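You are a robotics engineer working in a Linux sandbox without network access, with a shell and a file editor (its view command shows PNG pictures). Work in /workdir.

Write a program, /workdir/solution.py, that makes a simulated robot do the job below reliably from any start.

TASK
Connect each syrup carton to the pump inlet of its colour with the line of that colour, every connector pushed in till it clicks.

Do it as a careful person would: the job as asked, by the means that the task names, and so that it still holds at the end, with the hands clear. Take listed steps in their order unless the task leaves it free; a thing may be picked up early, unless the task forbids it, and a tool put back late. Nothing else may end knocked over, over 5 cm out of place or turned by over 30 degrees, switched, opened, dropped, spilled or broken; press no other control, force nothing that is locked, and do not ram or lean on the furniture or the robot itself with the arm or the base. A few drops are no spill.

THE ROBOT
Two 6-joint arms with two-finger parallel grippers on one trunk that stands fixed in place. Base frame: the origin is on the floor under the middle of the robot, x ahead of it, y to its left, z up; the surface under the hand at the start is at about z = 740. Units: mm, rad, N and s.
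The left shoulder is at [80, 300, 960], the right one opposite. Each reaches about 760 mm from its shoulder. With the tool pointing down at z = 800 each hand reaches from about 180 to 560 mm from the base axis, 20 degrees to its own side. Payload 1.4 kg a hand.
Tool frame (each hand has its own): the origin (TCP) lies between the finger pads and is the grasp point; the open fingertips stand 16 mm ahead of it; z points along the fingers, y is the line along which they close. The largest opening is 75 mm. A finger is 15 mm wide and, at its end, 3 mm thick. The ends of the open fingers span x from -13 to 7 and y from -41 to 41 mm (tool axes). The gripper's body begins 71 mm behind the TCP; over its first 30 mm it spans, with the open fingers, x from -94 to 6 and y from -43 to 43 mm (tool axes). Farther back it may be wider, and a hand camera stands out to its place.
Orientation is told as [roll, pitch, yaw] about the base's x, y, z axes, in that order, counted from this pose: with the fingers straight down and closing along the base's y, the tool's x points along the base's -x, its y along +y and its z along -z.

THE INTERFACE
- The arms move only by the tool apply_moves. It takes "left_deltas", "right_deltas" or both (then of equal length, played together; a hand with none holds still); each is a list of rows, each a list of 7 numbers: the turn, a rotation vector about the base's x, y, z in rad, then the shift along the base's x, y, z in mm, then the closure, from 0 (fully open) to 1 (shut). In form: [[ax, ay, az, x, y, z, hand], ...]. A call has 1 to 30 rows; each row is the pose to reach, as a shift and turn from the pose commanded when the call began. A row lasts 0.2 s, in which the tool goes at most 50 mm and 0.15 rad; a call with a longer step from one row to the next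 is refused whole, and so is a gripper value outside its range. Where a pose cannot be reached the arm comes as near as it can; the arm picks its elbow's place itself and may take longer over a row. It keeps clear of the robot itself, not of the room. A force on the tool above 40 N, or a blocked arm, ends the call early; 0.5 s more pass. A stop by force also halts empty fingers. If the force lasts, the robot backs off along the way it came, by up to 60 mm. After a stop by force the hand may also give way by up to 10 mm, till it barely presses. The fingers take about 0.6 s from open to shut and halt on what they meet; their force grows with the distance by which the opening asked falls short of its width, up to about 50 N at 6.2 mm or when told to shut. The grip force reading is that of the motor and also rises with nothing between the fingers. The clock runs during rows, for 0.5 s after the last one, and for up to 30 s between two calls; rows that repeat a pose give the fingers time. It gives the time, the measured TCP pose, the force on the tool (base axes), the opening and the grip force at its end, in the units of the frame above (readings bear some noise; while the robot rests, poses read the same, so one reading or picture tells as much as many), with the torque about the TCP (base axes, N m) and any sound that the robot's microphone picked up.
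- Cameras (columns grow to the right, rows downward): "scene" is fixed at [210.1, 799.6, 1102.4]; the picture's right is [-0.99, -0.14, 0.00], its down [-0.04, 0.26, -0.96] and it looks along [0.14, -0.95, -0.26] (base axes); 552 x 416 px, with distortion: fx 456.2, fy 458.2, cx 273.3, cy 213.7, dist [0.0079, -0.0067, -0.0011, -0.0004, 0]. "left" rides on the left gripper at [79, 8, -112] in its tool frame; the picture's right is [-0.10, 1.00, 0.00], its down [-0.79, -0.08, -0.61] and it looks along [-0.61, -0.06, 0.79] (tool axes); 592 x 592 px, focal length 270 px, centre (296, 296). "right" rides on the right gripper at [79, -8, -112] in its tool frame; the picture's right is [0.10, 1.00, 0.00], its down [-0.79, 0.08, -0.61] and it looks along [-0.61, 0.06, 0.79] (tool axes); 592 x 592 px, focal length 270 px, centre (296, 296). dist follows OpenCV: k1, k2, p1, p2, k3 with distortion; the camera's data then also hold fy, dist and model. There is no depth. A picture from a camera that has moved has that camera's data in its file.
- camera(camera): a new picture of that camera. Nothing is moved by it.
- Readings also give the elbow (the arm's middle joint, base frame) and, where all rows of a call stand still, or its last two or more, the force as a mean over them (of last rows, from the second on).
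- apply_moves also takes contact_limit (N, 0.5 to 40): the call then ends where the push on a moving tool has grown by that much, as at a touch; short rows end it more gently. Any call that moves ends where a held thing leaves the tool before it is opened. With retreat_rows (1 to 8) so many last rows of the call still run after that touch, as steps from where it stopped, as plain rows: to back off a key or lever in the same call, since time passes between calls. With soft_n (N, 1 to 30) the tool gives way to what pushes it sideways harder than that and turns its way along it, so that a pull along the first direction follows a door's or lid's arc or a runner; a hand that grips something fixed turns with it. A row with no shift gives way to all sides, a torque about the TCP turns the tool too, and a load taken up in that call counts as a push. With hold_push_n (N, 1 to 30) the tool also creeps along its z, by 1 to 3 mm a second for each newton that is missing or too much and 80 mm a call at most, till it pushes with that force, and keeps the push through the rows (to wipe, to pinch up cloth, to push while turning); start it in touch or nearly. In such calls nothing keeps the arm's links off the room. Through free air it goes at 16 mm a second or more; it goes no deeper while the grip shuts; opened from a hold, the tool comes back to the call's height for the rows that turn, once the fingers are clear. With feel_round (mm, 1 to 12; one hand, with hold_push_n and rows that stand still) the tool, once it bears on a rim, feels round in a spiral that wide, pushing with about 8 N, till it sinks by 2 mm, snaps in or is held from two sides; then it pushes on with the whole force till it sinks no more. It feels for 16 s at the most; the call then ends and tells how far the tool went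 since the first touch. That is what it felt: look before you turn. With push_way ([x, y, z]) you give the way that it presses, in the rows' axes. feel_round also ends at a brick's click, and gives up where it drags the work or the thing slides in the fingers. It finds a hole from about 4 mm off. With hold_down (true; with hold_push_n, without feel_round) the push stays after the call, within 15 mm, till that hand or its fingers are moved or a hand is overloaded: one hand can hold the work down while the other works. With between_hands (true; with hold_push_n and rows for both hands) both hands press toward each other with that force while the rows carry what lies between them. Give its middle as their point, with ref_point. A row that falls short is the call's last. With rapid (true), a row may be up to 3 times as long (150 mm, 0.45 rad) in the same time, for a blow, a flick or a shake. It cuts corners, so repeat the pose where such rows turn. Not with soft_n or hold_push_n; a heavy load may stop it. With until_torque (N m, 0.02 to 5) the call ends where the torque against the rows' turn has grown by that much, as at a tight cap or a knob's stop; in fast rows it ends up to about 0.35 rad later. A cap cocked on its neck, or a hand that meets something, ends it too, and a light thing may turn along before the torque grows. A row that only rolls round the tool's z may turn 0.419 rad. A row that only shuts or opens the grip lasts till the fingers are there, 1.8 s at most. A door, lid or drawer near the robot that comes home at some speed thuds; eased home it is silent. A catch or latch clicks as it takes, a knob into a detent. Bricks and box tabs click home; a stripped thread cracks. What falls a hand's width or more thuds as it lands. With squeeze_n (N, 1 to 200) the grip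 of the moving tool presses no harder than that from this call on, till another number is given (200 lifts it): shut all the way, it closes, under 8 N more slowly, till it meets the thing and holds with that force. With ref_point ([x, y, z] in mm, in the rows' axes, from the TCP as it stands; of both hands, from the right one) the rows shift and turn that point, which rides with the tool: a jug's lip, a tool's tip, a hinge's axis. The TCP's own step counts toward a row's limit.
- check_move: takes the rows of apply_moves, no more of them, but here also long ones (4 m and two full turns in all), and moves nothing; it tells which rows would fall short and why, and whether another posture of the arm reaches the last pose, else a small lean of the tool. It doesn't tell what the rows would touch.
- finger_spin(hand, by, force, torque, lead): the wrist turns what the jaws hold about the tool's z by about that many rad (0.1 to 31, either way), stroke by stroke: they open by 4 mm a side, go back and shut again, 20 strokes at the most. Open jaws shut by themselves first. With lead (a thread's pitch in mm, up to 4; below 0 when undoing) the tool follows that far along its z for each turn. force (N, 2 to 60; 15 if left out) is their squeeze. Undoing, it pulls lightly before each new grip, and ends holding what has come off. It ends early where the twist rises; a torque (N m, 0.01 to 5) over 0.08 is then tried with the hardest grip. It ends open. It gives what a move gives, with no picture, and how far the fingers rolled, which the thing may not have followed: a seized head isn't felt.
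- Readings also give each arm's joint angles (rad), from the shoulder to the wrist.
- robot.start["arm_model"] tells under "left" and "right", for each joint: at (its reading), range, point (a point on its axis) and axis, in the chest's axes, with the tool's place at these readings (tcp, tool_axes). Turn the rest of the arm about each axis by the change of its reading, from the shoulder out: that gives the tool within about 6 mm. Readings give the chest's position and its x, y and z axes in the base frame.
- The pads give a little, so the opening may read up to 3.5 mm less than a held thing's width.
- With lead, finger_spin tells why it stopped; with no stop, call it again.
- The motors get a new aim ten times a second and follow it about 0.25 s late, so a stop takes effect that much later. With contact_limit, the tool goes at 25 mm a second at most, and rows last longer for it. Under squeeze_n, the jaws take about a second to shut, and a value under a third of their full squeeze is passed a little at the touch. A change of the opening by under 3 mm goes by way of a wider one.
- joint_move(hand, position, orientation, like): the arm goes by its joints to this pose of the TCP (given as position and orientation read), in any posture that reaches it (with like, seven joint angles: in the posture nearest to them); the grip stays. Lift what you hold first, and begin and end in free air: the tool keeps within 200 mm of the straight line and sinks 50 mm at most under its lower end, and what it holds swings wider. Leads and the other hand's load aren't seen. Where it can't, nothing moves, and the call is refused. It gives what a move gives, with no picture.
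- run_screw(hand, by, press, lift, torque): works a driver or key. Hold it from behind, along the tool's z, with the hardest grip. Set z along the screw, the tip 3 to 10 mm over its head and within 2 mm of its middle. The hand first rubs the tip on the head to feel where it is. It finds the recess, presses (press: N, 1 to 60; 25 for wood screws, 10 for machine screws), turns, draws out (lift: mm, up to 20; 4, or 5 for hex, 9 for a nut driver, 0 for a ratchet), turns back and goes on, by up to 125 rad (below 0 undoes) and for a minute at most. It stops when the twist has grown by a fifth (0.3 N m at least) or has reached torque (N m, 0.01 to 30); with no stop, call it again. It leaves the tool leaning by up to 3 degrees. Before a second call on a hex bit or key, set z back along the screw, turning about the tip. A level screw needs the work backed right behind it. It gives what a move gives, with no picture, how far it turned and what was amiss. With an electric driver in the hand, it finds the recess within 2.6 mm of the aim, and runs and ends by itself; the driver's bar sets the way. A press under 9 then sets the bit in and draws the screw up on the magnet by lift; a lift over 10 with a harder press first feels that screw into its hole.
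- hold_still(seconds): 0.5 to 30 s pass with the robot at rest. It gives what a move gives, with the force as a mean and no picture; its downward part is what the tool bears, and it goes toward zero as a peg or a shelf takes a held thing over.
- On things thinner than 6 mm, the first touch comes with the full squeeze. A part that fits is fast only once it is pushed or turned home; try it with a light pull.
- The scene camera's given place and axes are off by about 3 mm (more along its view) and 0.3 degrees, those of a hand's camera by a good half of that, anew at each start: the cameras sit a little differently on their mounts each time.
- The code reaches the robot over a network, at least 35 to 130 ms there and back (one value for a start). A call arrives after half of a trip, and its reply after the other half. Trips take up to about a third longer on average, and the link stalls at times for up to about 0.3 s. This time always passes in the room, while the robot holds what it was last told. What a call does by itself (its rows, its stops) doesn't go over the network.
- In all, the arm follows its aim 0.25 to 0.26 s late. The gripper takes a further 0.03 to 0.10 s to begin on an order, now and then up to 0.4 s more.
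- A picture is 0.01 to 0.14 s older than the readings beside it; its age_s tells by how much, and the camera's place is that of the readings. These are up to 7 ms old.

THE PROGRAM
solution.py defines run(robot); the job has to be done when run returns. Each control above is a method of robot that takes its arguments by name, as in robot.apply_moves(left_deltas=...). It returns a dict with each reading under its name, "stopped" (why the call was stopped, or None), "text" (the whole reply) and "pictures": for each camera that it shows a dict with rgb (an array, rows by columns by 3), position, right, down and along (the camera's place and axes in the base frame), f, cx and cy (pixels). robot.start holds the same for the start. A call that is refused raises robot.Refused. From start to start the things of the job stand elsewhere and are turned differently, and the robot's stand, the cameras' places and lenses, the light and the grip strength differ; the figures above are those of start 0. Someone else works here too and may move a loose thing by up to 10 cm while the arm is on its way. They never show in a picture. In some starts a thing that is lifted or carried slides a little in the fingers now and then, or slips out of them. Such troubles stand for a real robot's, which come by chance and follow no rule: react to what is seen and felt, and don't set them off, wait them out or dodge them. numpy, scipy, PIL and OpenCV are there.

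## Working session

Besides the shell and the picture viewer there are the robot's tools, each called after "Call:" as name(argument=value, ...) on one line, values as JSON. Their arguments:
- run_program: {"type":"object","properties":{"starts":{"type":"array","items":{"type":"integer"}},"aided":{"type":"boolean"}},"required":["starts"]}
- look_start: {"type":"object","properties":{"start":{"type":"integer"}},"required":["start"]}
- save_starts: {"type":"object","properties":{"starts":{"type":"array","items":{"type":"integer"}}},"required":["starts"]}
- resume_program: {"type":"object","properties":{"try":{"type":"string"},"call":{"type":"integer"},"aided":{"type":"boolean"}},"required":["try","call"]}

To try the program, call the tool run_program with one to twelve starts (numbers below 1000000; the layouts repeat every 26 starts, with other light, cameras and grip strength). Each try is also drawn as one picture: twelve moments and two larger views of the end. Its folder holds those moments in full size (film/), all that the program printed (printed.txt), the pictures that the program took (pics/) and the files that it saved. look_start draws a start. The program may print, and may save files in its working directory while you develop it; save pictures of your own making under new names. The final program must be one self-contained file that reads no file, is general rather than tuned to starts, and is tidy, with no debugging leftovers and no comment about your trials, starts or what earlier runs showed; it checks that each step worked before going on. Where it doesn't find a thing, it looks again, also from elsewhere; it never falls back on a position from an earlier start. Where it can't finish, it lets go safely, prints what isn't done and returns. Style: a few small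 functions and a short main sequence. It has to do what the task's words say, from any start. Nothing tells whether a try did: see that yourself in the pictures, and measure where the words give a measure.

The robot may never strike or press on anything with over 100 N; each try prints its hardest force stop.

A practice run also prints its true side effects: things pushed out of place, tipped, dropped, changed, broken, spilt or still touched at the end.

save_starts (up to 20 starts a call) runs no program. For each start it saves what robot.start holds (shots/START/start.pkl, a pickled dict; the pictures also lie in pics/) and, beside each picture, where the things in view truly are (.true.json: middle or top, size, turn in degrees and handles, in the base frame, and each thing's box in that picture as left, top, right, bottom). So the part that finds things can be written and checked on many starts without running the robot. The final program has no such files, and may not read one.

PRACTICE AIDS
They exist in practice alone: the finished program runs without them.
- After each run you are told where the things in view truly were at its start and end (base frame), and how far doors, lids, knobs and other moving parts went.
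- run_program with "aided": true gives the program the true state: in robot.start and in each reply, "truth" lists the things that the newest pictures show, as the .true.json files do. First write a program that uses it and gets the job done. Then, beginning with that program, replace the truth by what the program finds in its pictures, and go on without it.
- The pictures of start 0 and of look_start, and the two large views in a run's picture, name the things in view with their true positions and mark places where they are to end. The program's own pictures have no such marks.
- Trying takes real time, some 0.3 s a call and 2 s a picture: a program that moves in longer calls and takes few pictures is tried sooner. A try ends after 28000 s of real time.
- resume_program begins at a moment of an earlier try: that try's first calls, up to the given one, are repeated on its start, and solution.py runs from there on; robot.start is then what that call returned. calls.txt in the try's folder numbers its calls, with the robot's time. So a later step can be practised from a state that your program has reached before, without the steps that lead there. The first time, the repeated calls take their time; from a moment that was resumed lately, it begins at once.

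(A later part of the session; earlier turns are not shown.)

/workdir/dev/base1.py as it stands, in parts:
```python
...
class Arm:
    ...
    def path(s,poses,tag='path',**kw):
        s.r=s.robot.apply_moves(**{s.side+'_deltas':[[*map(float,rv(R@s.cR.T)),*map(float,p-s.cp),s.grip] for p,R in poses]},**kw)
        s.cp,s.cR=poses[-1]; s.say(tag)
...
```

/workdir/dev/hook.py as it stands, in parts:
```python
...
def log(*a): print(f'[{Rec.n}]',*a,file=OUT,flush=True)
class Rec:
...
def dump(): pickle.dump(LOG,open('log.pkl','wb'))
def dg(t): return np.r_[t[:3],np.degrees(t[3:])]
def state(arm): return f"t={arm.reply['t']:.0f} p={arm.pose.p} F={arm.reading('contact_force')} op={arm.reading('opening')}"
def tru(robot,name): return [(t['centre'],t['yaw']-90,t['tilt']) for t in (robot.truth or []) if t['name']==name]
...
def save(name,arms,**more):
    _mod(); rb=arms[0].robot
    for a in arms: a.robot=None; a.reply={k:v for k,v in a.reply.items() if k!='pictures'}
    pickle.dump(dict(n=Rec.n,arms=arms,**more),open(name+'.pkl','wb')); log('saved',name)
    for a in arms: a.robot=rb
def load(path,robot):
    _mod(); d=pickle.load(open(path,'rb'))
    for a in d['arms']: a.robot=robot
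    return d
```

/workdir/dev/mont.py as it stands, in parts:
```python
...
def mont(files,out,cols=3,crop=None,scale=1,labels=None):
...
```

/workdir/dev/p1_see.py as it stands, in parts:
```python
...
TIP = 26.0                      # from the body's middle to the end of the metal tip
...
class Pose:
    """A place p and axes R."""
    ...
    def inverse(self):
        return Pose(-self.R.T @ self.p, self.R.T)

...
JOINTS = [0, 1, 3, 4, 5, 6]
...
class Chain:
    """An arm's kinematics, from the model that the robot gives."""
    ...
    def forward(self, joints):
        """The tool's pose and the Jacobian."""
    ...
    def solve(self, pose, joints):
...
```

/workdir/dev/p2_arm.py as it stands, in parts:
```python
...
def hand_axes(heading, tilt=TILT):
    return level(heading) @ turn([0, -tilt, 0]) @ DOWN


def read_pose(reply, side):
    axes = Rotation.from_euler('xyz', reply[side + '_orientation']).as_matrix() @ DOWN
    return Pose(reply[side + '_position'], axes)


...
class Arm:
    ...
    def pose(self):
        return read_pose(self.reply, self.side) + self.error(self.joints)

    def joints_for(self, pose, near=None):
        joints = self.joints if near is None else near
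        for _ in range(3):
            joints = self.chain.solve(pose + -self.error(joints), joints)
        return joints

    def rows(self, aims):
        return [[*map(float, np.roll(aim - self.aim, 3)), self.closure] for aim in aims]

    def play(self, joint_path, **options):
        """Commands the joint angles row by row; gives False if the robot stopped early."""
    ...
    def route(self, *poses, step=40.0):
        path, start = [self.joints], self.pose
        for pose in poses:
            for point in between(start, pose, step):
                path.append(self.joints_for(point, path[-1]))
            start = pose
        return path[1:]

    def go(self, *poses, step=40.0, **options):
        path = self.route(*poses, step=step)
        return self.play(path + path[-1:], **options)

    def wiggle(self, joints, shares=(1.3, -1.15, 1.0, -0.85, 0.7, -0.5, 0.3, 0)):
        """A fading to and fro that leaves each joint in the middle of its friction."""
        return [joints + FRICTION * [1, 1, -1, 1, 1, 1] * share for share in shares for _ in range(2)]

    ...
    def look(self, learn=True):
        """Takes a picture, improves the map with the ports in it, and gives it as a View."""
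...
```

```bash
cd /workdir; cat dev/p1_see.py
```

```text
"""Connects each syrup carton to the pump inlet of its colour with the line of that colour."""
import cv2
import numpy as np
from scipy.optimize import least_squares
from scipy.spatial.transform import Rotation

# Sizes of the things, in mm.
TABLE = 740.0
PORT_Z = TABLE + 50
DISC = 21.0                     # radius of the coloured disc round a port
FLAT = 8.5                      # half width of a connector's octagonal body
HALF = 15.0                     # half length of that body
TIP = 26.0                      # from the body's middle to the end of the metal tip
TAIL = 27.0                     # from the body's middle to the end of the hose ferrule

# Hue range, least saturation, and RGB weights that set the colour off from card and counter.
COLOURS = {
    'red': ((-14, 10), 0.45, (1.0, -1.85, 0.85)),
    'orange': ((12, 29.5), 0.5, (1.0, -1.5, 0.5)),
    'yellow': ((42, 62), 0.5, (-1.1, 2.1, -1.0)),
    'green': ((85, 145), 0.3, (-1.0, 1.0, 0.0)),
}
PORTS = [(colour, owner) for owner in ('pump', 'carton') for colour in COLOURS]
DOWN = np.diag([-1.0, 1.0, -1.0])
UP = np.array([0.0, 0.0, 1.0])
ANGLES = np.arange(48) * np.pi / 24
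CORNERS = np.array([[x, np.cos(a), np.sin(a)] for x in (-1, 1) for a in (np.arange(8) + 0.5) * np.pi / 4])
BODY = CORNERS * [HALF, FLAT * 1.08, FLAT * 1.08]
FERRULE = CORNERS * [(TAIL - HALF) / 2 + 3, 6.2, 6.2] - [(TAIL + HALF) / 2 + 3, 0, 0]
NOSE = CORNERS * [(TIP - HALF) / 2, 5.0, 5.0] + [(TIP + HALF) / 2, 0, 0]


# ---------------------------------------------------------------- geometry

def turn(vector):
    return Rotation.from_rotvec(vector).as_matrix()


def rotvec(matrix):
    return Rotation.from_matrix(matrix).as_rotvec()


def level(heading):
    return turn(UP * heading)


def wrap(angle):
    return (angle + np.pi) % (2 * np.pi) - np.pi


class Pose:
    """A place p and axes R."""

    def __init__(self, p, R):
        self.p, self.R = np.array(p, float), np.array(R, float)

    def __matmul__(self, other):
        return Pose(self.p + self.R @ other.p, self.R @ other.R)

    def __sub__(self, other):
        return np.r_[self.p - other.p, rotvec(self.R @ other.R.T)]

    def __add__(self, twist):
        return Pose(self.p + twist[:3], turn(twist[3:]) @ self.R)

    def inverse(self):
        return Pose(-self.R.T @ self.p, self.R.T)

    def shifted(self, shift):
        return Pose(self.p + shift, self.R)

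    def points(self, local):
        return np.asarray(local) @ self.R.T + self.p

    @property
    def heading(self):
        """Direction of the x axis over the counter."""
        return np.arctan2(-self.R[0, 1], self.R[1, 1]) if abs(self.R[2, 0]) > 0.95 else np.arctan2(self.R[1, 0], self.R[0, 0])


def camera_pose(picture):
    axes = np.array([picture['right'], picture['down'], picture['along']]).T
    return Pose(picture['position'], Rotation.from_matrix(axes).as_matrix())


# ---------------------------------------------------------------- pictures

def hue_sat_value(rgb):
    hsv = cv2.cvtColor(np.asarray(rgb, np.float32).reshape(1, -1, 3), cv2.COLOR_RGB2HSV).reshape(np.shape(rgb))
    return (hsv[..., 0] + 60) % 360 - 60, hsv[..., 1], hsv[..., 2]


def has_colour(rgb, colour):
    hue, sat, value = hue_sat_value(rgb)
    (low, high), least, _ = COLOURS[colour]
    if colour == 'orange':
        high = np.where(sat > 0.7, 38, high)
    return (hue > low) & (hue < high) & (sat > least) & (value > 0.08)


class View:
    """A hand camera's picture, white-balanced on the counter, and the place it was taken from."""

    def __init__(self, picture, pose, white=None):
        self.pose, self.f = pose, picture['f']
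        self.centre = np.array([picture['cx'], picture['cy']]) - 0.5
        self.image = cv2.GaussianBlur(picture['rgb'].astype(np.float32), (0, 0), 0.6)
        self.white = self.counter_colour() if white is None else white
        self.image = (self.image / self.white).astype(np.float32)

    def counter_colour(self):
        grid = np.stack(np.meshgrid(np.arange(270, 470, 6.0), np.arange(-250, 250, 6.0), [TABLE]), -1)
        rgb = self.at(grid.reshape(-1, 3))
        rgb = rgb[(rgb.min(1) > 0.5 * rgb.max(1)) & (rgb.min(1) > 40) & (rgb.max(1) < 248)]
        if len(rgb) < 20:
            return np.full(3, 200.0)
        return np.median(rgb[rgb.sum(1) >= np.median(rgb.sum(1))], 0)

    def project(self, points):
        local = (np.asarray(points) - self.pose.p) @ self.pose.R
        return local[..., :2] / np.maximum(local[..., 2:], 1) * self.f + self.centre

    def rays(self, pixels):
        """Sight lines in the camera's axes, scaled to unit depth."""
        pixels = np.asarray(pixels, float)
        return np.concatenate([(pixels - self.centre) / self.f, np.ones(pixels.shape[:-1] + (1,))], -1)

    def hit(self, pixels, point, normal):
        """Where the pixels' sight lines meet a plane."""
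        rays = self.rays(pixels) @ self.pose.R.T
        return self.pose.p + rays * (((point - self.pose.p) @ normal) / (rays @ normal))[..., None]

    def depth(self, points):
        return (np.asarray(points) - self.pose.p) @ self.pose.R[:, 2]

    def sample(self, pixels):
        pixels = np.asarray(pixels, np.float32)
        grid = pixels.reshape(-1, pixels.shape[-2] if pixels.ndim > 2 else 1, 2)
        return cv2.remap(self.image, grid, None, cv2.INTER_LINEAR).reshape(pixels.shape[:-1] + (3,))

    def at(self, points):
        return self.sample(self.project(points))

    def edges(self, pixels, normals, reach, colour):
        """Where the colour ends along each outward normal: the pixels, which were found, and what lies beyond."""
        steps = np.arange(-reach - 3, reach + 3.01, 0.5)
        rgb = self.sample(pixels[:, None] + normals[:, None] * steps[:, None])
        score, inside = rgb @ np.array(COLOURS[colour][2]), has_colour(rgb, colour)
        drop = score[:, 4:-8] + score[:, 5:-7] - score[:, 7:-5] - score[:, 8:-4]
        ends = inside[:, 1:-11] & ~inside[:, 12:]
        row, best = np.arange(len(pixels)), np.clip(np.argmax(drop * ends, 1), 2, drop.shape[1] - 3)
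        near = np.maximum(np.stack([drop[row, best + k] for k in range(-2, 3)], 1), 0)
        found = ends[row, best] & (near[:, 2] >= 0.95 * near.max(1)) & (near[:, 2] > 0.02)
        weight = np.maximum(near - 0.5 * near[:, 2:3], 0) + 1e-9
        offset = steps[best + 6] + 0.5 * (weight @ np.arange(-2, 3)) / weight.sum(1)
        return pixels + normals * offset[:, None], found, rgb[row, best + 12]


def ring(port, radius):
    return port.points(np.stack([0 * ANGLES, np.cos(ANGLES), np.sin(ANGLES)], 1) * np.reshape(radius, (-1, 1)))


def hole_candidates(view, face):
    """Points on the plane x = face that look like a colourless spot in a coloured ring."""
    y, z = np.meshgrid(np.arange(-560, 560, 1.0), np.arange(PORT_Z - 60, PORT_Z + 60, 1.0))
    points = np.stack([np.full_like(y, face), y, z], -1)
    flat = view.at(points)
    chroma = flat.max(2) - flat.min(2)
    core, soft = cv2.GaussianBlur(chroma, (0, 0), 1.2), cv2.GaussianBlur(chroma, (0, 0), 1.8)
    shifts = np.round(11 * np.stack([np.sin(ANGLES[::4]), np.cos(ANGLES[::4])], 1)).astype(int)
    around = np.sort([np.roll(soft, tuple(shift), (0, 1)) for shift in shifts], 0)[2]
    score = (around - core) / (around + 0.05)
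    return points[(score == cv2.dilate(score, np.ones((15, 15)))) & (score > 0.25) & (around > 0.1)]


def fit_disc(view, port, colour, reach=8):
    """Fits an ellipse to the rim of a port's disc; gives the sight lines to its middle and rim, or None."""
    def radius(shape, angle):
        return shape[2] + shape[3] * np.cos(2 * angle) + shape[4] * np.sin(2 * angle)

    def misfit(shape):
        offset = rim - shape[:2]
        return np.r_[np.hypot(*offset.T) - radius(shape, np.arctan2(offset[:, 1], offset[:, 0])),
                     0.3 * shape[3:], 0.05 * shape[:2]]

    shape = np.array([0, 0, DISC, 0, 0.0])
    for search, tolerance in ((reach, 0.8), (3, 0.3)):
        middle = Pose(port.points([0, *shape[:2]]), port.R)
        pixels = view.project(ring(middle, radius(shape, ANGLES)))
        normals = view.project(ring(middle, radius(shape, ANGLES) + 1)) - pixels
        scale = np.linalg.norm(normals, axis=1)
        pixels, found, beyond = view.edges(pixels, normals / scale[:, None], max(2, round(search * scale.mean())), colour)
        found &= beyond.max(1) > 0.17
        if found.sum() < 20:
            return None
        rim = port.inverse().points(view.hit(pixels[found], port.p, port.R[:, 0]))[:, 1:]
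        shape = least_squares(misfit, shape, loss='cauchy', f_scale=tolerance).x
    good = np.abs(misfit(shape)[:-4]) * scale.mean() < 0.6
    if good.sum() < 26 or not 14 < shape[2] < 30 or np.hypot(*shape[3:]) > 0.2 * shape[2]:
        return None
    middle = port.points([0, *shape[:2]])
    owner = 'pump' if np.median(hue_sat_value(beyond[found])[1]) < 0.25 else 'carton'
    return {'key': (colour, owner), 'middle': view.rays(view.project(middle)), 'rim': view.rays(pixels[found][good]),
            'place': view.pose.p + (middle - view.pose.p) * DISC / shape[2], 'offset': np.hypot(*shape[:2])}


def find_discs(view, face):
    """The free ports in a picture, at most one for each colour and owner."""
    discs = {}
    for point in hole_candidates(view, face):
        port = Pose(point, np.eye(3))
        around, hole = view.at(ring(port, 11)), view.at(point)
        for colour in COLOURS:
            if has_colour(around, colour).mean() < 0.65 or hole.max() > 0.9 * np.median(around.max(1)):
                continue
            disc = fit_disc(view, port, colour)
            if disc and disc['offset'] < 2.5 and len(disc['rim']) > len(discs.get(disc['key'], {'rim': []})['rim']):
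                discs[disc['key']] = disc
    return list(discs.values())


def outline(view, connector):
    """Points on the visible outline of a connector's body, in its own axes, and their normals in the picture."""
    pixels = view.project(connector.points(BODY))
    hull = cv2.convexHull(pixels.astype(np.float32), returnPoints=False)[:, 0]
    points, normals = [], []
    for a, b in zip(hull, np.roll(hull, -1)):
        side = pixels[b] - pixels[a]
        length = np.linalg.norm(side)
        shares = np.arange(0.5, min(12, int(length / 2.5))) / max(1, min(12, int(length / 2.5)))
        points += [BODY[a] + (BODY[b] - BODY[a]) * (0.1 + 0.8 * share) for share in shares]
        normals += [np.array([side[1], -side[0]]) / (length + 1e-9)] * len(shares)
    if not points:
        return np.zeros((0, 3)), np.zeros((0, 2))
    nearer = FERRULE if (view.pose.p - connector.p) @ connector.R[:, 0] < 0 else NOSE
    cover = cv2.convexHull(view.project(connector.points(nearer)).astype(np.float32))
    clear = [cv2.pointPolygonTest(cover, (float(u), float(v)), False) < 0 for u, v in view.project(connector.points(points))]
    return np.array(points)[clear], np.array(normals)[clear]


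def fit_connector(views, colour, guess, spread, reaches=(5, 2.5, 1.5), darkest=0.0):
    """Fits a connector's pose to its outline; spread is the guess's doubt along and about its own axes.

    Gives the pose and the share of the outline that agrees with it."""
    def moved(change):
        return guess @ Pose(change[:3], turn(change[3:]))

    def misfit(change):
        pose = moved(change)
        return np.concatenate([((view.project(pose.points(points)) - pixels) * normals).sum(1) / 0.7
                               for view, points, pixels, normals in seen])

    def cost(change):
        error = misfit(change)
        return np.r_[np.sign(error) * soft * np.sqrt(np.log1p((error / soft) ** 2)), change / spread]

    change = np.zeros(6)
    for reach in reaches:
        pose, seen, total = moved(change), [], 0
        for view in views:
            points, normals = outline(view, pose)
            if len(points):
                search = max(2, round(reach * view.f / max(view.depth(pose.p), 40)))
                pixels, found, beyond = view.edges(view.project(pose.points(points)), normals, search, colour)
                found &= beyond.max(1) > darkest
                seen.append((view, points[found], pixels[found], normals[found]))
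                total += len(points)
        if sum(len(part[1]) for part in seen) < 8:
            return pose, 0.0
        soft = max(0.8, 0.6 * reach)
        change = least_squares(cost, change, x_scale=spread).x
    return moved(change), (np.abs(misfit(change)) < 1.5).sum() / total


def hose_behind(view, connector, colour):
    """How much more a hose shows behind the ferrule than ahead of the tip, from -1 to 1."""
    def share(sign):
        spots = [[[sign * x, y, 0] for y in (-3, 0, 3)] for x in (TAIL + 3, TAIL + 6, TAIL + 9)]
        return has_colour(view.at(connector.points(spots)), colour).any(1).mean()
    return share(-1) - share(1)


def shape_score(view, connector, colour):
    """How well a connector so placed explains the colour's patch."""
    points, normals = outline(view, connector)
    if len(points) < 4:
        return 0.0
    pixels, margin = view.project(connector.points(points)), 2.5 * view.f / view.depth(connector.p)
    inner, outer = view.sample(pixels - normals * margin), view.sample(pixels + normals * margin)
    ferrule = view.at(connector.points([[-HALF - 7, 0, 3], [-HALF - 9, 0, 3]]))
    return (has_colour(inner, colour).mean() - has_colour(outer, colour).mean()
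            - 0.1 * has_colour(ferrule, colour).mean() + 0.15 * hose_behind(view, connector, colour))


def find_connectors(view, colour, face):
    """The connectors of a colour that lie on the counter short of x = face, as (pose, quality)."""
    mask = cv2.morphologyEx(has_colour(view.image, colour).astype(np.uint8), cv2.MORPH_CLOSE, np.ones((3, 3)))
    width = cv2.GaussianBlur(cv2.distanceTransform(np.pad(mask, 1), cv2.DIST_L2, 5)[1:-1, 1:-1], (0, 0), 1.0)
    rows, columns = np.nonzero((width == cv2.dilate(width, np.ones((7, 7)))) & (width > 2.2))
    places = view.hit(np.stack([columns, rows], 1), UP * (TABLE + FLAT), UP)
    depths = view.depth(places)
    radii = width[rows, columns] * depths / view.f
    found = []
    for k in np.argsort(-radii):
        if not (5 < radii[k] < 14 and 50 < depths[k] < 520 and 150 < places[k, 0] < face - 5):
            continue
        if any(np.linalg.norm(places[k] - pose.p) < 16 for pose, _ in found):
            continue
        guesses = [Pose(places[k], level(a)) @ Pose([along, 0, 0], np.eye(3)) for a in ANGLES[::2] for along in (-5, 0, 5)]
        guess = max(guesses, key=lambda pose: shape_score(view, pose, colour))
        pose, quality = fit_connector([view], colour, guess, np.array([6, 6, 1.0, 0.1, 0.04, 0.3]))
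        if hose_behind(view, pose, colour) < 0:
            pose = Pose(pose.p, pose.R @ level(np.pi))
        if quality > 0.5 and all(np.linalg.norm(pose.p - other.p) > 14 for other, _ in found):
            found.append((pose, quality))
    return found


# ---------------------------------------------------------------- arm model and map of the ports

JOINTS = [0, 1, 3, 4, 5, 6]
FAULTS = 21


class Chain:
    """An arm's kinematics, from the model that the robot gives."""

    def __init__(self, start, side):
        model, chest = start['arm_model'][side], np.array(start['chest position'])
        self.home = np.array(model['at'])[JOINTS]
        self.limits = np.array(model['range'])[JOINTS]
        self.pivots = np.array(model['point'])[JOINTS] + chest
        axes = np.array(model['axis'])[JOINTS]
        self.axes = axes / np.linalg.norm(axes, axis=1)[:, None]
        self.tool = Pose(model['tcp'] + chest, Rotation.from_matrix(np.array(model['tool_axes']).T).as_matrix())

    def forward(self, joints):
        """The tool's pose and the Jacobian."""
        link, pivots, axes = Pose(np.zeros(3), np.eye(3)), [], []
        for pivot, axis, R in zip(self.pivots, self.axes, turn(self.axes * (joints - self.home)[:, None])):
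            pivots.append(link.points(pivot))
            axes.append(link.R @ axis)
            link = link @ Pose(pivot - R @ pivot, R)
        tool = link @ self.tool
        return tool, np.vstack([np.cross(axes, tool.p - np.array(pivots)).T, np.transpose(axes)])

    def solve(self, pose, joints):
        for _ in range(40):
            tool, jacobian = self.forward(joints)
            step = np.linalg.lstsq(jacobian, pose - tool, rcond=None)[0]
            joints = joints + step / max(1.0, np.abs(step).max() / 0.3)
            if np.abs(step).max() < 1e-5:
                break
        return joints

    def faults(self, joints):
        """How the tool is displaced by a typical amount of each fault: joint offsets, sag, base and camera mount."""
        tool, jacobian = self.forward(joints)
        zero, unit = np.zeros((3, 3)), np.eye(3)
        return np.hstack([0.035 * jacobian, (jacobian * jacobian[2] / 400 * 0.02)[:, 1:4],
                          7 * np.vstack([unit, zero]), 0.012 * np.vstack([np.cross(unit, tool.p - self.pivots[0]).T, unit]),
                          2 * np.vstack([tool.R, zero]), 0.004 * np.vstack([zero, tool.R])])


class Map:
    """A Kalman filter over both arms' faults and each port's x, y and heading."""

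    JITTER = np.array([0.6, 0.6, 0.6, 0.003, 0.003, 0.003])

    def __init__(self):
        size = 2 * FAULTS + 3 * len(PORTS)
        self.mean, self.cov, self.sightings = np.zeros(size), np.eye(size), dict.fromkeys(PORTS, 0)
        for key in PORTS:
            self.loosen(key, 80)
        inlets = [self.slot(key).start for key in PORTS if key[1] == 'pump']
        self.cov[np.ix_(inlets, inlets)] = 80.0 ** 2 + 0.01 * np.eye(len(inlets))

    @staticmethod
    def slot(key):
        if key in PORTS:
            return slice(2 * FAULTS + 3 * PORTS.index(key), 2 * FAULTS + 3 * PORTS.index(key) + 3)
        return slice(0, FAULTS) if key == 'left' else slice(FAULTS, 2 * FAULTS)

    def loosen(self, key, doubt):
        """Allows for a port having moved by about so many mm."""
        slot = self.slot(key)
        self.cov[slot], self.cov[:, slot] = 0, 0
        self.cov[slot, slot] = np.diag([doubt, doubt, 0.1 if key[1] == 'carton' else 1e-4]) ** 2

    def port(self, key, state=None):
        """A port's mouth, with its x axis pointing inward."""
        x, y, heading = (self.mean if state is None else state)[self.slot(key)]
        return Pose([x, y, PORT_Z], level(heading))

    def face(self):
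        """The x of the pump's front."""
        return self.port(PORTS[0]).p[0] if any(self.sightings[key] for key in PORTS[:4]) else 505.0

    def misfit(self, disc, camera, port):
        """The errors of a disc's middle and of its rim, in units of their noise."""
        local = camera.inverse() @ port
        middle, rim = disc['middle'], disc['rim']
        reach = local.p @ local.R[:, 0]
        spokes = rim * (reach / (rim @ local.R[:, 0]))[:, None] - middle * reach / (middle @ local.R[:, 0])
        return np.r_[(local.p[:2] / local.p[2] - middle[:2]) / 0.0012,
                     (np.linalg.norm(spokes, axis=1) - DISC) / local.p[2] / 0.003]

    def update(self, side, faults, tool, mount, discs):
        """Learns from the discs seen with the tool read at that pose; gives the camera's true pose."""
        for disc in discs:
            if not self.sightings[disc['key']]:
                inlet = disc['key'][1] == 'pump'
                if inlet and not any(self.sightings[key] for key in PORTS[:4]):
                    self.mean[[self.slot(key).start for key in PORTS[:4]]] = disc['place'][0]
                self.mean[self.slot(disc['key'])][inlet:2] = disc['place'][inlet:2]
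            self.sightings[disc['key']] += 1
        size = len(self.mean)
        to_twist = np.zeros((6, size + 6))
        to_twist[:, self.slot(side)], to_twist[:, size:] = faults, np.diag(self.JITTER)
        prior, weight = np.r_[self.mean, np.zeros(6)], np.eye(size + 6)
        weight[:size, :size] = np.linalg.inv(self.cov)
        state = prior.copy()
        for _ in range(4):
            normal, gradient = weight.copy(), weight @ (state - prior)
            for disc in discs:
                error, slope = self.linearise(disc, tool, mount, to_twist, state)
                normal += slope.T @ slope
                gradient += slope.T @ error
            state -= np.linalg.solve(normal, gradient)
        self.mean, self.cov = state[:size], np.linalg.inv(normal)[:size, :size]
        return (tool + to_twist @ state) @ mount

    def linearise(self, disc, tool, mount, to_twist, state):
        def error(values):
            return self.misfit(disc, (tool + values[:6]) @ mount, Pose([*values[6:8], PORT_Z], level(values[8])))

        lift = np.vstack([to_twist, np.eye(len(state))[self.slot(disc['key'])]])
        values = lift @ state
        base = error(values)
        return base, np.transpose([(error(values + step) - base) / 1e-4 for step in 1e-4 * np.eye(9)]) @ lift

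    def surprise(self, disc, side, faults, tool, mount):
        """By how many standard deviations a disc is off its expected place in the picture."""
        size = len(self.mean)
        to_twist = np.zeros((6, size))
        to_twist[:, self.slot(side)] = faults
        error, slope = self.linearise(disc, tool, mount, to_twist, self.mean)
        error, slope = np.r_[error[:2], error[2:].mean()], np.vstack([slope[:2], slope[2:].mean(0)])
        doubt = slope @ self.cov @ slope.T + np.diag([16.0, 16.0, 0.2])
        return np.sqrt(error @ np.linalg.solve(doubt, error))

    def observe(self, side, faults, tool, mount, discs):
        """Sorts out false discs and notices moved cartons, then updates."""
        kept = []
        for disc in discs:
            key = disc['key']
            if abs(disc['place'][2] - PORT_Z) > (45 if sum(self.sightings.values()) < 4 or np.trace(self.cov[self.slot(side), self.slot(side)]) > 18 else 12):
                continue
            if self.sightings[key] and self.surprise(disc, side, faults, tool, mount) > 4:
                if key[1] == 'pump':
                    continue
                self.sightings[key] = 0
                self.loosen(key, 80)
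            kept.append(disc)
        return self.update(side, faults, tool, mount, kept)
```

```bash
cd /workdir; cat dev/p2_arm.py dev/hook.py dev/exp1.py dev/build.sh
```

```text
# ---------------------------------------------------------------- the arms

TILT = np.radians(45)           # the hand leans forward: its body clears the cartons, its camera the counter
FRICTION = np.array([7, 22, 20, 22, 20, 20]) * 1e-3     # by how much each joint trails its command, rad


def hand_axes(heading, tilt=TILT):
    return level(heading) @ turn([0, -tilt, 0]) @ DOWN


def read_pose(reply, side):
    axes = Rotation.from_euler('xyz', reply[side + '_orientation']).as_matrix() @ DOWN
    return Pose(reply[side + '_position'], axes)


def between(start, end, step=40.0, swing=0.12):
    """Evenly spaced poses after start, up to end."""
    twist = end - start
    count = int(max(1, np.ceil(np.linalg.norm(twist[:3]) / step), np.ceil(np.linalg.norm(twist[3:]) / swing)))
    return [start + twist * k / count for k in range(1, count + 1)]


class Arm:
    """One arm, moved and read in the frame of the map."""

    def __init__(self, robot, side, world):
        self.robot, self.side, self.world = robot, side, world
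        self.sign = 1 if side == 'left' else -1
        self.chain, self.reply = Chain(robot.start, side), robot.start
        self.aim = read_pose(robot.start, side)
        self.mount = self.aim.inverse() @ camera_pose(robot.start['pictures'][side])
        self.closure, self.white = 0.0, None

    def reading(self, name):
        return np.array(self.reply[f'{self.side}_{name}'])

    @property
    def joints(self):
        return self.chain.solve(read_pose(self.reply, self.side), self.reading('joint angles')[JOINTS])

    def error(self, joints):
        return self.chain.faults(joints) @ self.world.mean[self.world.slot(self.side)]

    @property
    def pose(self):
        return read_pose(self.reply, self.side) + self.error(self.joints)

    def joints_for(self, pose, near=None):
        joints = self.joints if near is None else near
        for _ in range(3):
            joints = self.chain.solve(pose + -self.error(joints), joints)
        return joints

    def rows(self, aims):
        return [[*map(float, np.roll(aim - self.aim, 3)), self.closure] for aim in aims]

    def play(self, joint_path, **options):
        """Commands the joint angles row by row; gives False if the robot stopped early."""
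        aims = []
        for joints in joint_path:
            aims += between(aims[-1] if aims else self.aim, self.chain.forward(joints)[0], 48, 0.145)
        for first in range(0, len(aims), 30):
            part = aims[first:first + 30]
            self.reply = self.robot.apply_moves(**{self.side + '_deltas': self.rows(part)}, **options)
            if self.reply['stopped']:
                self.aim = read_pose(self.reply, self.side)
                return False
            self.aim = part[-1]
        return True

    def route(self, *poses, step=40.0):
        path, start = [self.joints], self.pose
        for pose in poses:
            for point in between(start, pose, step):
                path.append(self.joints_for(point, path[-1]))
            start = pose
        return path[1:]

    def go(self, *poses, step=40.0, **options):
        path = self.route(*poses, step=step)
        return self.play(path + path[-1:], **options)

    def wiggle(self, joints, shares=(1.3, -1.15, 1.0, -0.85, 0.7, -0.5, 0.3, 0)):
        """A fading to and fro that leaves each joint in the middle of its friction."""
        return [joints + FRICTION * [1, 1, -1, 1, 1, 1] * share for share in shares for _ in range(2)]

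    def grip(self, opening, **options):
        self.closure = float(np.clip(1 - opening / 75, 0, 1))
        self.reply = self.robot.apply_moves(**{self.side + '_deltas': self.rows([self.aim] * 2)}, **options)

    def look(self, learn=True):
        """Takes a picture, improves the map with the ports in it, and gives it as a View."""
        picture = self.robot.camera(camera=self.side)['pictures'][self.side]
        tool, joints = camera_pose(picture) @ self.mount.inverse(), self.joints
        view = View(picture, (tool + self.error(joints)) @ self.mount, self.white)
        if self.white is None:
            self.white = view.white
        if learn:
            view.discs = find_discs(view, self.world.face())
            view.pose = self.world.observe(self.side, self.chain.faults(joints), tool, self.mount, view.discs)
        view.tool = view.pose @ self.mount.inverse()
        return view


# ---- dev hooks
import pickle, time
np.set_printoptions(precision=1,suppress=True,linewidth=220)
LOG=[]; OUT=open('dev.txt','w')
def log(*a): print(f'[{Rec.n}]',*a,file=OUT,flush=True)
class Rec:
    n=0
    def __init__(s,robot):
        s.robot=robot; s.start=robot.start; s.Refused=robot.Refused; s.truth=robot.start.get('truth'); LOG.append((0,'start',{},{k:v for k,v in robot.start.items() if k!='pictures'}))
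    def __getattr__(s,name):
        def call(**kw):
            Rec.n+=1
            r=getattr(s.robot,name)(**kw)
            if r.get('truth'): s.truth=r['truth']
            LOG.append((Rec.n,name,kw,{k:v for k,v in r.items() if k!='pictures'}))
            extra=[l for l in r['text'].split('\n') if not l.startswith(('t:','left_','right_','chest','left joints','right joints','truth'))]
            if name!='camera' and name!='check_move' and (extra or r['stopped']): log('  >>',name,r['stopped'],extra)
            return r
        return call
def dump(): pickle.dump(LOG,open('log.pkl','wb'))
def dg(t): return np.r_[t[:3],np.degrees(t[3:])]
def state(arm): return f"t={arm.reply['t']:.0f} p={arm.pose.p} F={arm.reading('contact_force')} op={arm.reading('opening')}"
def tru(robot,name): return [(t['centre'],t['yaw']-90,t['tilt']) for t in (robot.truth or []) if t['name']==name]
def _mod():
    import sys,types; m=types.ModuleType(Pose.__module__); m.__dict__.update(globals()); sys.modules[Pose.__module__]=m
def save(name,arms,**more):
    _mod(); rb=arms[0].robot
    for a in arms: a.robot=None; a.reply={k:v for k,v in a.reply.items() if k!='pictures'}
    pickle.dump(dict(n=Rec.n,arms=arms,**more),open(name+'.pkl','wb')); log('saved',name)
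    for a in arms: a.robot=rb
def load(path,robot):
    _mod(); d=pickle.load(open(path,'rb'))
    for a in d['arms']: a.robot=robot
    return d
def settle(arm,pose,tol=1.5,tries=3):
    q=arm.joints_for(pose); path=arm.route(pose)[:-1]
    for k in range(tries):
        arm.play(path+arm.wiggle(q)); path=[]
        arm.aim=read_pose(arm.reply,arm.side)
        e=arm.pose-pose; log('settle',dg(e))
        if np.linalg.norm(e[:3])<tol: break
def run(robot):
    robot=Rec(robot); W=Map(); R,L=arms=[Arm(robot,s,W) for s in('right','left')]
    try:
        for a in arms: a.go(Pose([300,a.sign*400,1000],hand_axes(0,.3)))
        for a in (L,R):
            for x,y,z,t,h in [(330,230,950,.45,0),(350,-20,880,.65,.3),(380,150,830,.78,-.3)]:
                a.go(Pose([x,a.sign*y,z],hand_axes(a.sign*h,t))); v=a.look(); log(len(v.discs))
            if a is L: a.go(Pose([300,a.sign*400,1000],hand_axes(0,.3)))
        a=R; a.go(Pose([380,-100,900],hand_axes(0,.5))); v=a.look()
        cs=find_connectors(v,'green',W.face()); log([(c.p,np.degrees(c.heading),q) for c,q in cs],W.face())
        c=max(cs,key=lambda c:c[0].p[1])[0]
        def grasp(c,up=0): return Pose([*(c.p-level(c.heading)[:,0]*12)[:2],TABLE+17.5+up],hand_axes(c.heading))
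        a.closure=1-36/75
        a.go(grasp(c,45)); v=a.look()
        c,q=fit_connector([v],'green',c,np.array([5,5,1.0,.1,.04,.15])); log(c.p,np.degrees(c.heading),q)
        c=Pose([*c.p[:2],TABLE+FLAT],level(c.heading)); settle(a,grasp(c,14))
        g=grasp(c); q0=a.joints; q1=a.joints_for(g); ff=FRICTION*np.clip((q1-q0)/.005,-1,1)
        a.play([q0+ff+(q1-q0)*k/4 for k in (1,2,3,4,4)]); log('down',dg(a.pose-g),state(a)); v=a.look()
        a.grip(0); log(state(a)); v=a.look(); held=a.pose.inverse()@c; log('held',held.p,held.R[:,0]*100)
        a.go(grasp(c,45),step=20); v=a.look(); log(state(a),tru(robot,'green connector'))
        h,q=fit_connector([v],'green',v.tool@held,np.array([3,2,3,.1,.1,.05])); log('fit',h.p,h.R[:,0]*100,q,(v.tool.inverse()@h).p)
        port=W.port(('green','pump'))
        settle(a,port@Pose([-TIP-35,0,0],np.eye(3))@held.inverse()); v=a.look(); log(state(a),tru(robot,'green connector'),port.p)
        settle(a,port@Pose([-TIP-12,0,0],np.eye(3))@held.inverse()); v=a.look(); log(state(a),tru(robot,'green connector'))
        L.go(Pose([390,200,850],hand_axes(-1.1,.6))); L.look()
        save('s1',arms,held=held)
    finally: dump()
#!/bin/bash
# usage: build.sh part...   (always p1,p2 first)
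cd /workdir; cat dev/p1_see.py dev/p2_arm.py > solution.py; for f in "$@"; do cat dev/$f.py >> solution.py; done; python3 -m py_compile solution.py && rm -rf __pycache__
```

```bash
cd /workdir; cat > dev/exp2.py <<'EOF'
def settle(arm,pose,tol=1.5,tries=3):
    q=arm.joints_for(pose); path=arm.route(pose)[:-1]
    for k in range(tries):
        arm.play(path+arm.wiggle(q)); path=[]
        arm.aim=read_pose(arm.reply,arm.side)
        e=arm.pose-pose; log('settle',dg(e))
        if np.linalg.norm(e[:3])<tol: break
def run(robot):
    robot=Rec(robot); d=load('/workdir/runs/006_start0/s1.pkl',robot); R,L=arms=d['arms']; W=R.world; a=R
    try:
        held=Pose([d['held'].p[0],1.0,d['held'].p[2]],hand_axes(0).T); log(held.p)
        L.go(Pose([400,290,840],hand_axes(-1.2,.75)))
        port=W.port(('green','pump')); log(port.p)
        settle(a,port@Pose([-TIP-8,0,0],np.eye(3))@held.inverse()); v=a.look(); L.look(); log(state(a),tru(robot,'green connector'), (a.pose@held).p)
        save('s2',arms,held=held)
        a.reply=robot.apply_moves(right_deltas=a.rows([a.aim]*3),hold_push_n=20,feel_round=5,push_way=[1,0,0]); a.aim=read_pose(a.reply,'right')
        v=a.look(); L.look(); log(state(a),tru(robot,'green connector'), (a.pose@held).p)
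        print(a.reply['text'])
    finally: dump()
EOF
dev/build.sh hook exp2
```

```text
(no output)
```

Call:
resume_program(try="runs/006_start0", call=35, aided=true)

```text
start 0: the program ran to its end; ended at 89 s after 9 calls; force stops 0; side effects: green line a is still touched; picture: runs/007_start0/film.png
truly, at the start (base frame, mm): red syrup line middle [322.0, 296.0, 744.0]; red connector middle [432.0, 268.0, 748.0], turned 54.0 degrees; red connector middle [382.0, 200.0, 748.0], turned 54.0 degrees; green syrup line middle [308.0, -74.0, 744.0]; green connector middle [421.0, -86.0, 748.0], turned 62.0 degrees; green connector middle [382.0, -161.0, 748.0], turned 62.0 degrees; orange syrup line middle [262.0, 85.0, 744.0]; orange connector middle [365.0, 36.0, 748.0], turned 86.0 degrees; orange connector middle [370.0, 120.0, 748.0], turned 86.0 degrees; yellow syrup line middle [257.0, -291.0, 744.0]; yellow connector middle [357.0, -345.0, 748.0], turned 83.0 degrees; yellow connector middle [367.0, -262.0, 748.0], turned 83.0 degrees; cranberry syrup carton middle [551.0, 278.0, 820.0], turned -91.0 degrees; orange syrup carton middle [552.0, -203.0, 820.0], turned -90.0 degrees; napkin caddy middle [417.0, 482.0, 758.0], turned -90.0 degrees; lime syrup carton middle [552.0, 163.0, 820.0], turned -90.0 degrees
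truly, at the end (base frame, mm): red syrup line middle [322.0, 296.0, 744.0]; red connector middle [432.0, 268.0, 748.0], turned 54.0 degrees; red connector middle [382.0, 200.0, 748.0], turned 54.0 degrees; green syrup line middle [332.0, 28.0, 769.0]; green connector middle [456.0, 66.0, 789.0], turned 98.0 degrees; green connector middle [420.0, -35.0, 749.0], turned 79.0 degrees; orange syrup line middle [262.0, 85.0, 744.0]; orange connector middle [365.0, 36.0, 748.0], turned 86.0 degrees; orange connector middle [370.0, 120.0, 748.0], turned 86.0 degrees; yellow syrup line middle [257.0, -291.0, 744.0]; yellow connector middle [357.0, -345.0, 748.0], turned 83.0 degrees; yellow connector middle [367.0, -262.0, 748.0], turned 83.0 degrees; lime syrup carton middle [552.0, 163.0, 820.0], turned -90.0 degrees; cranberry syrup carton middle [551.0, 278.0, 820.0], turned -91.0 degrees; napkin caddy middle [417.0, 482.0, 758.0], turned -90.0 degrees; orange syrup carton middle [552.0, -203.0, 820.0], turned -90.0 degrees
t: 88.5
left_position: [395.7, 304.3, 853.5]
left_orientation: [-0.033, -0.71, -1.035]
left_contact_force: [-2.7, -1.8, 0.5]
left_mean force: [-3.4, -2.4, -0.01]
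left_ft_torque: [0.15, 0.02, 0.08]
left_opening: 75.1
left_finger_force: 0.0
left_joint angles: [-0.234, 0.237, 0.0, 2.143, 0.548, 0.887, -1.204]
left_elbow: [140.2, 319.0, 1216.9]
right_position: [453.4, 72.8, 818.1]
right_orientation: [-0.131, -0.623, 0.225]
right_contact_force: [-9.1, 5.3, 4.1]
right_mean force: [-13.34, -6.47, 1.52]
right_ft_torque: [-0.19, 0.21, -0.14]
right_opening: 15.3
right_finger_force: 50.3
right_joint angles: [0.857, 0.923, 0.0, 1.187, 0.581, 2.035, 0.567]
right_elbow: [211.0, -126.0, 1118.9]
right joints allow a turn about the tool's z of: [1.396, -2.618]
the right tool went since the first touch: [3.5, 0.2, -1.1]
chest position: [-0.2, 0.1, 960.0]
chest axes: [[1.0, 0.0, 0.0003], [0.0, 1.0, 0.0], [-0.0003, 0.0, 1.0]]
```

```bash
cd /workdir; cat runs/007_start0/dev.txt; ls runs/007_start0/pics; cat dev/mont.py
```

```text
[0] [ 1.3  1.  18.2]
[1] [476.5  71.2 790. ]
[2] settle [-0.8 -0.1 -2.   0.   0.2 -0.1]
[3] settle [ 0.5  1.5  0.2 -0.1 -0.1  0.2]
[4] settle [-1.9 -2.4 -3.8 -0.3  0.4  0.1]
[6] t=69 p=[426.8  68.5 799.9] F=[-0.8 -1.2 -0.2] op=15.3 [([446.0, 62.0, 785.0], 2.0, 89), ([419.0, -33.0, 748.0], -11.0, 90)] [438.7  69.5 786. ]
[6] saved s2
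[7]   >> apply_moves None ['the right tool went since the first touch: [3.5, 0.2, -1.1]']
[9] t=88 p=[443.7  68.4 805.4] F=[-9.1  5.3  4.1] op=15.3 [([456.0, 66.0, 789.0], 8.0, 77), ([420.0, -35.0, 749.0], -11.0, 88)] [452.5  69.2 789.4]
044_left.json
044_left.png
051_right.json
051_right.png
052_left.json
052_left.png
055_right.json
055_right.png
056_left.json
056_left.png
import sys
from PIL import Image, ImageDraw
def mont(files,out,cols=3,crop=None,scale=1,labels=None):
    ims=[]
    for i,f in enumerate(files):
        im=Image.open(f).convert('RGB') if isinstance(f,str) else Image.fromarray(f)
        if crop: im=im.crop(crop)
        if scale!=1: im=im.resize((int(im.width*scale),int(im.height*scale)),Image.BICUBIC)
        ImageDraw.Draw(im).text((3,3),labels[i] if labels else (f.split('/')[-1] if isinstance(f,str) else str(i)),fill='cyan')
        ims.append(im)
    w,h=max(i.width for i in ims),max(i.height for i in ims); rows=(len(ims)+cols-1)//cols
    W=Image.new('RGB',(w*cols,h*rows))
    for i,im in enumerate(ims): W.paste(im,((i%cols)*w,(i//cols)*h))
    W.save(out)
def zoom(f,box,k,out=None,grid=20):
    im=(Image.open(f).convert('RGB') if isinstance(f,str) else Image.fromarray(f)).crop(box)
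    im=im.resize((im.width*k,im.height*k),Image.BICUBIC); d=ImageDraw.Draw(im)
    if grid:
      for x in range(-(-box[0]//grid)*grid,box[2],grid):
        X=(x-box[0]+.5)*k; d.line([X,0,X,8],fill='cyan'); d.text((X+2,8),str(x),fill='cyan')
      for y in range(-(-box[1]//grid)*grid,box[3],grid):
        Y=(y-box[1]+.5)*k; d.line([0,Y,8,Y],fill='cyan'); d.text((10,Y-5),str(y),fill='cyan')
    if out: im.save(out)
    return im
```

```bash
cd /workdir; python3 -c "
import sys; sys.path.insert(0,'dev')
from mont import *
p='runs/007_start0/pics/'
mont([p+'051_right.png',p+'052_left.png',p+'055_right.png',p+'056_left.png'],'v/a.png',cols=2,crop=(150,100,450,400),scale=2.2)"
```

```text
(no output)
```

View /workdir/v/a.png

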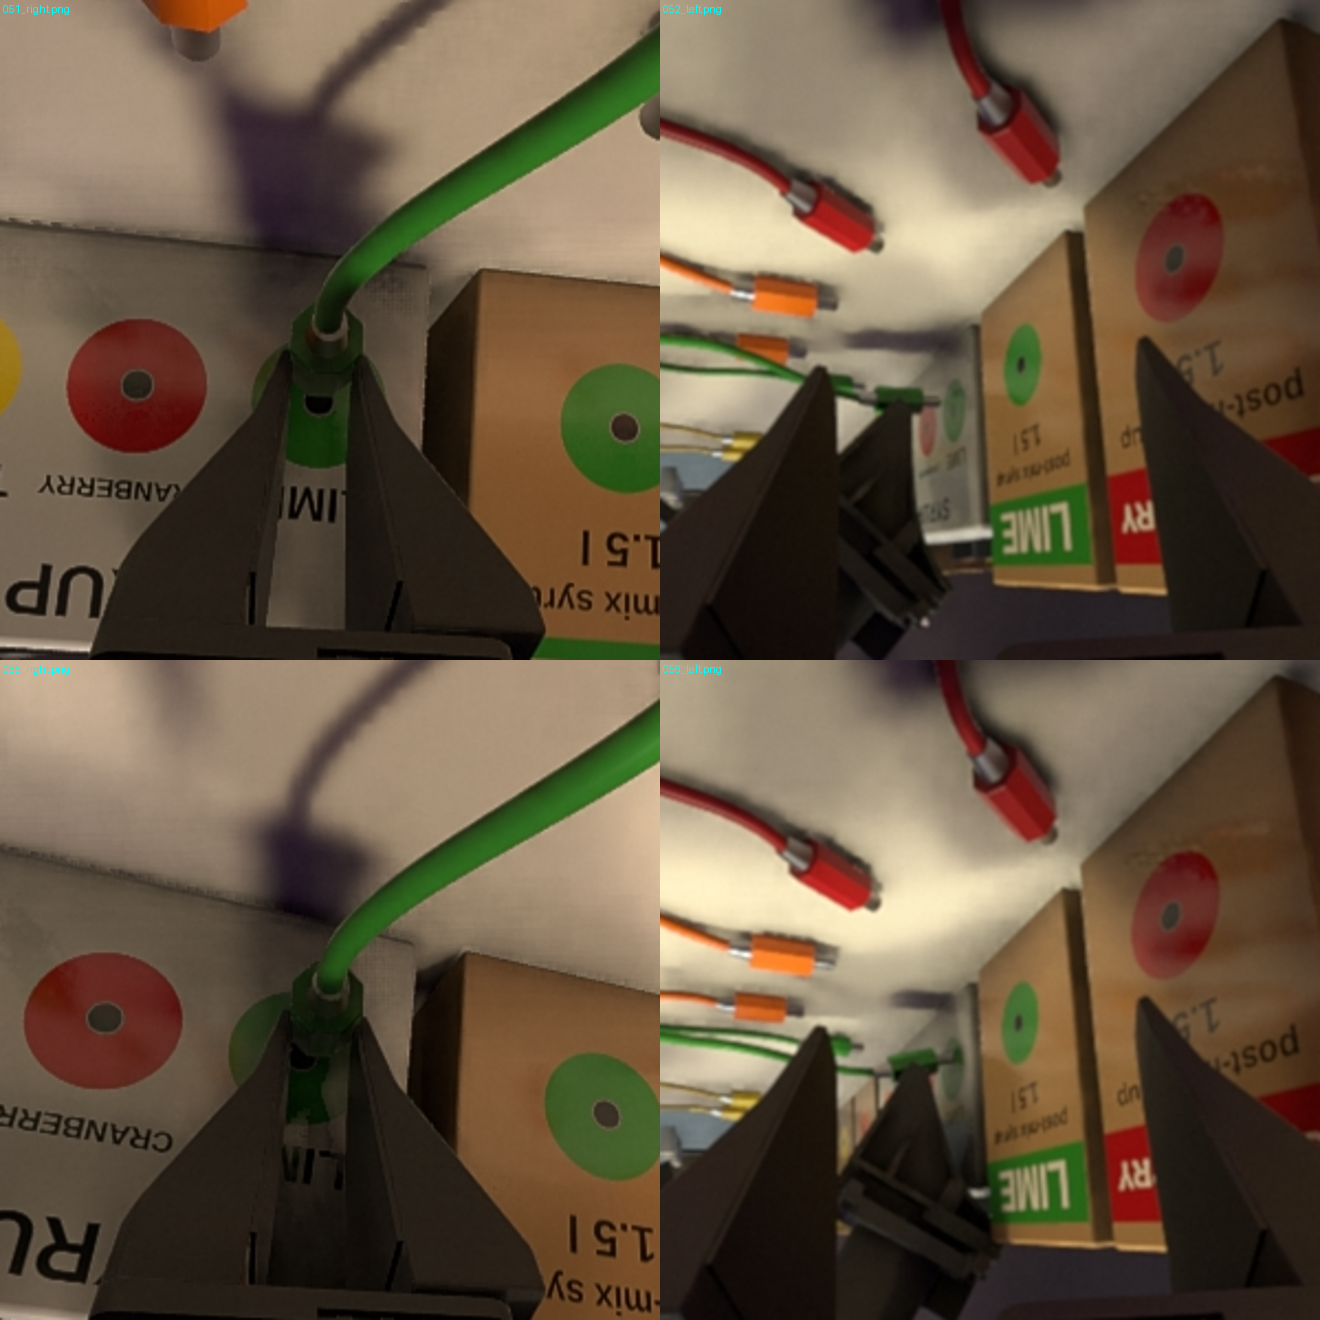

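```bash
cd /workdir; cat > dev/t7.py <<'EOF'
import sys,pickle; exec(open('dev/p1_see.py').read()); exec(open('dev/p2_arm.py').read())
np.set_printoptions(precision=1,suppress=True,linewidth=220)
def series(run,side,chain=None):
    L=pickle.load(open(f'runs/{run}/log.pkl','rb')); st=L[0][3]
    ch=chain or Chain(st,side); aim=read_pose(st,side); out=[]
    for n,name,kw,r in L[1:]:
        if name!='apply_moves' or side+'_deltas' not in kw: continue
        row=np.array(kw[side+'_deltas'][-1]); aim=aim+np.roll(row[:6],3)
        m=read_pose(r,side); q=ch.solve(m,np.array(r[side+'_joint angles'])[JOINTS]); qa=ch.solve(aim,q); J=ch.forward(q)[1]
        F=np.array(r.get(side+'_mean force',r[side+'_contact_force'])); T=np.array(r[side+'_ft_torque'])
        tau=J.T@np.r_[F/1000,T]; out.append((n,qa-q,tau,F,T))
    return out
if __name__=='__main__':
    o=series('006_start0','right')
    for n,dq,tau,F,T in o: print(n,dq*1e3,tau*100,F)
EOF
python3 dev/t7.py
```

```text
1 [  0.6   4.1   5.5 -18.3 -21.7 -18.6] [  20.4  -71.9 -156.3  -67.4   -9.8    7.5] [2.9 0.  3.8]
10 [ 10.8   0.7  14.5 -10.6  23.1  26.5] [   3.7  -77.2 -115.4  -25.5   -2.6  -10.5] [ 0.8 -0.1  3.5]
12 [  4.1  11.8 -13.5  23.8  24.9  25.4] [-103.2   83.4  199.5  129.4   17.4  -27.5] [-1.6 -5.7 -1.1]
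14 [  0.2 -19.5   8.1 -25.3 -27.5 -26.8] [  50.5    0.3 -138.4  -69.9  -27.8   15.7] [ 3.8  3.6 -1.7]
16 [  6.9  21.  -20.6  32.4  15.5  21.6] [-69.6  73.8 234.  151.4  20.  -26.1] [-4.2 -5.1 -1.3]
18 [  5.2   8.2 -11.9 -15.7  25.7  21.8] [-93.2  70.1 221.5 144.8  28.6 -43.4] [-3.4 -5.2  1. ]
20 [ -1.6 -16.    2.9  -2.4  -1.1  -2.9] [ 58.9  63.7 -25.8 -34.8 -42.5  13.4] [ 0.8  2.3 -2.7]
21 [-1.5 -9.1 -3.7  1.7 -0.1  1. ] [-15.5  32.    9.   -2.9  -8.9   5.7] [ 0.5  0.  -1. ]
22 [ -2.5  21.5  -8.3 -11.9   4.4  13. ] [-28.4 -33.1  84.8  73.7  30.6 -34. ] [-2.2 -2.6  2.9]
24 [ -3.1  20.5  -8.1 -10.3   3.6  11.8] [-34.8 -51.6  76.9  74.1  34.2 -28.8] [-2.3 -2.6  3.5]
26 [ -2.1 -23.5 -15.5  13.4  -0.2  -1.2] [ 15.9 112.4  54.2  -4.5 -32.5  14.3] [ 0.   0.6 -3.4]
28 [ 2.  -1.4 -7.3  0.4  1.5  2.3] [35.4 17.7 19.5 11.6 -9.5 -0.6] [-0.8  0.2 -0.2]
29 [-0.1 -2.3 -7.  -2.3 -3.9 -1.9] [-47.7  42.5  55.8  29.8  14.3  -8.3] [ 0.  -1.4 -0.5]
31 [-4.8 -1.   0.8 -6.3 -2.2 -1.2] [ 10.9  98.8 172.8  97.    3.6 -11.4] [-3.5 -3.4 -0.8]
32 [-4.3  1.1  0.9 -7.5 -0.6 -1.8] [ 17.3  45.7  83.7  48.2  -3.7 -10.6] [-1.8 -1.6 -0.3]
```

```bash
cd /workdir; ls runs/*/log.pkl; cat > dev/t8.py <<'EOF'
exec(open('dev/t7.py').read().split("if __name__")[0])
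np.set_printoptions(precision=2,suppress=True,linewidth=220)
import glob
def series2(run,side):
    L=pickle.load(open(run,'rb'))
    if isinstance(L[0],tuple) and len(L[0])==4: st=L[0][3]
    else: print(type(L),type(L[0]),len(L[0])); return []
    ch=Chain(st,side); aim=read_pose(st,side); out=[]
    for n,name,kw,r in L[1:]:
        if name!='apply_moves' or side+'_deltas' not in kw: continue
        row=np.array(kw[side+'_deltas'][-1]); aim=aim+np.roll(row[:6],3)
        m=read_pose(r,side); q=ch.solve(m,np.array(r[side+'_joint angles'])[JOINTS]); qa=ch.solve(aim,q); J=ch.forward(q)[1].copy(); J[:3]/=1000
        out.append((qa-q,J,np.r_[r[side+'_contact_force'],r[side+'_ft_torque']]))
    return out
for run in ['runs/006_start0/log.pkl','runs/005_start0/log.pkl']:
    o=series2(run,'right')
    dq=np.array([x[0] for x in o]); W=np.array([x[2] for x in o])
    # force only
    A=np.concatenate([-(np.linalg.inv(J.T)*d)[:3] for d,J,w in o]); b=W[:,:3].ravel()
    k=np.linalg.lstsq(A,b,rcond=None)[0]; print(k,np.std(b),np.std(b-A@k))
    A=np.concatenate([-(np.linalg.inv(J.T)*d)[3:] for d,J,w in o]); b=W[:,3:].ravel()
    k=np.linalg.lstsq(A,b,rcond=None)[0]; print(k,np.std(b),np.std(b-A@k))
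EOF
python3 dev/t8.py; python3 - <<'EOF'
import pickle
s=pickle.load(open('/workdir/shots/0/start.pkl','rb'))
import numpy as np
np.set_printoptions(precision=2,suppress=True)
for k,v in s['arm_model']['right'].items(): print(k,np.array(v).tolist())
EOF
```

```text
runs/003_start0/log.pkl
runs/004_start0/log.pkl
runs/004_start13/log.pkl
runs/004_start19/log.pkl
runs/004_start20/log.pkl
runs/004_start3/log.pkl
runs/004_start9/log.pkl
runs/005_start0/log.pkl
runs/006_start0/log.pkl
runs/007_start0/log.pkl
[ 2.29 47.36 40.07  6.02  9.49  5.95] 2.466049972959957 1.241565296889734
[-2.09 -2.45 -1.91  2.42  2.59  3.58] 0.07892612579705996 0.0558165611610616
[-19.82  50.09  46.46   4.94  21.33   8.54] 2.45987093430862 1.041989266569159
[-7.66 -0.59  0.09  1.52  3.08  2.48] 0.06476171091244867 0.03689603478026703
at [0.47473, 0.17296, 0.0, 1.4488, 1.51634, 1.55771, 0.46024]
range [[-2.58309, 3.01942], [-1.53589, 2.05949], [0.0, 0.0], [0.03491, 3.05433], [-1.53589, 1.53589], [0.03491, 3.10669], [-2.05949, 2.05949]]
point [[60.0, -300.0, -40.9], [77.8, -290.8, 0.0], [77.8, -290.8, 0.0], [118.2, -270.1, 260.1], [338.5, -156.8, 307.5], [373.9, -138.7, 233.7], [338.7, -156.3, 198.2]]
axis [[0.0, 0.0, 1.0], [-0.4571, 0.8894, 0.0], [0.0, 0.0, 0.0], [-0.4571, 0.8894, 0.0], [-0.4571, 0.8894, 0.0], [-0.8894, -0.4571, -0.0035], [-0.0029, 0.0133, -0.9999]]
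slides [False, False, False, False, False, False, False]
tcp [294.3, -155.2, 67.4]
tool_axes [[-0.9999, -0.0146, 0.0027], [-0.0146, 0.9998, 0.0133], [-0.0029, 0.0133, -0.9999]]
```

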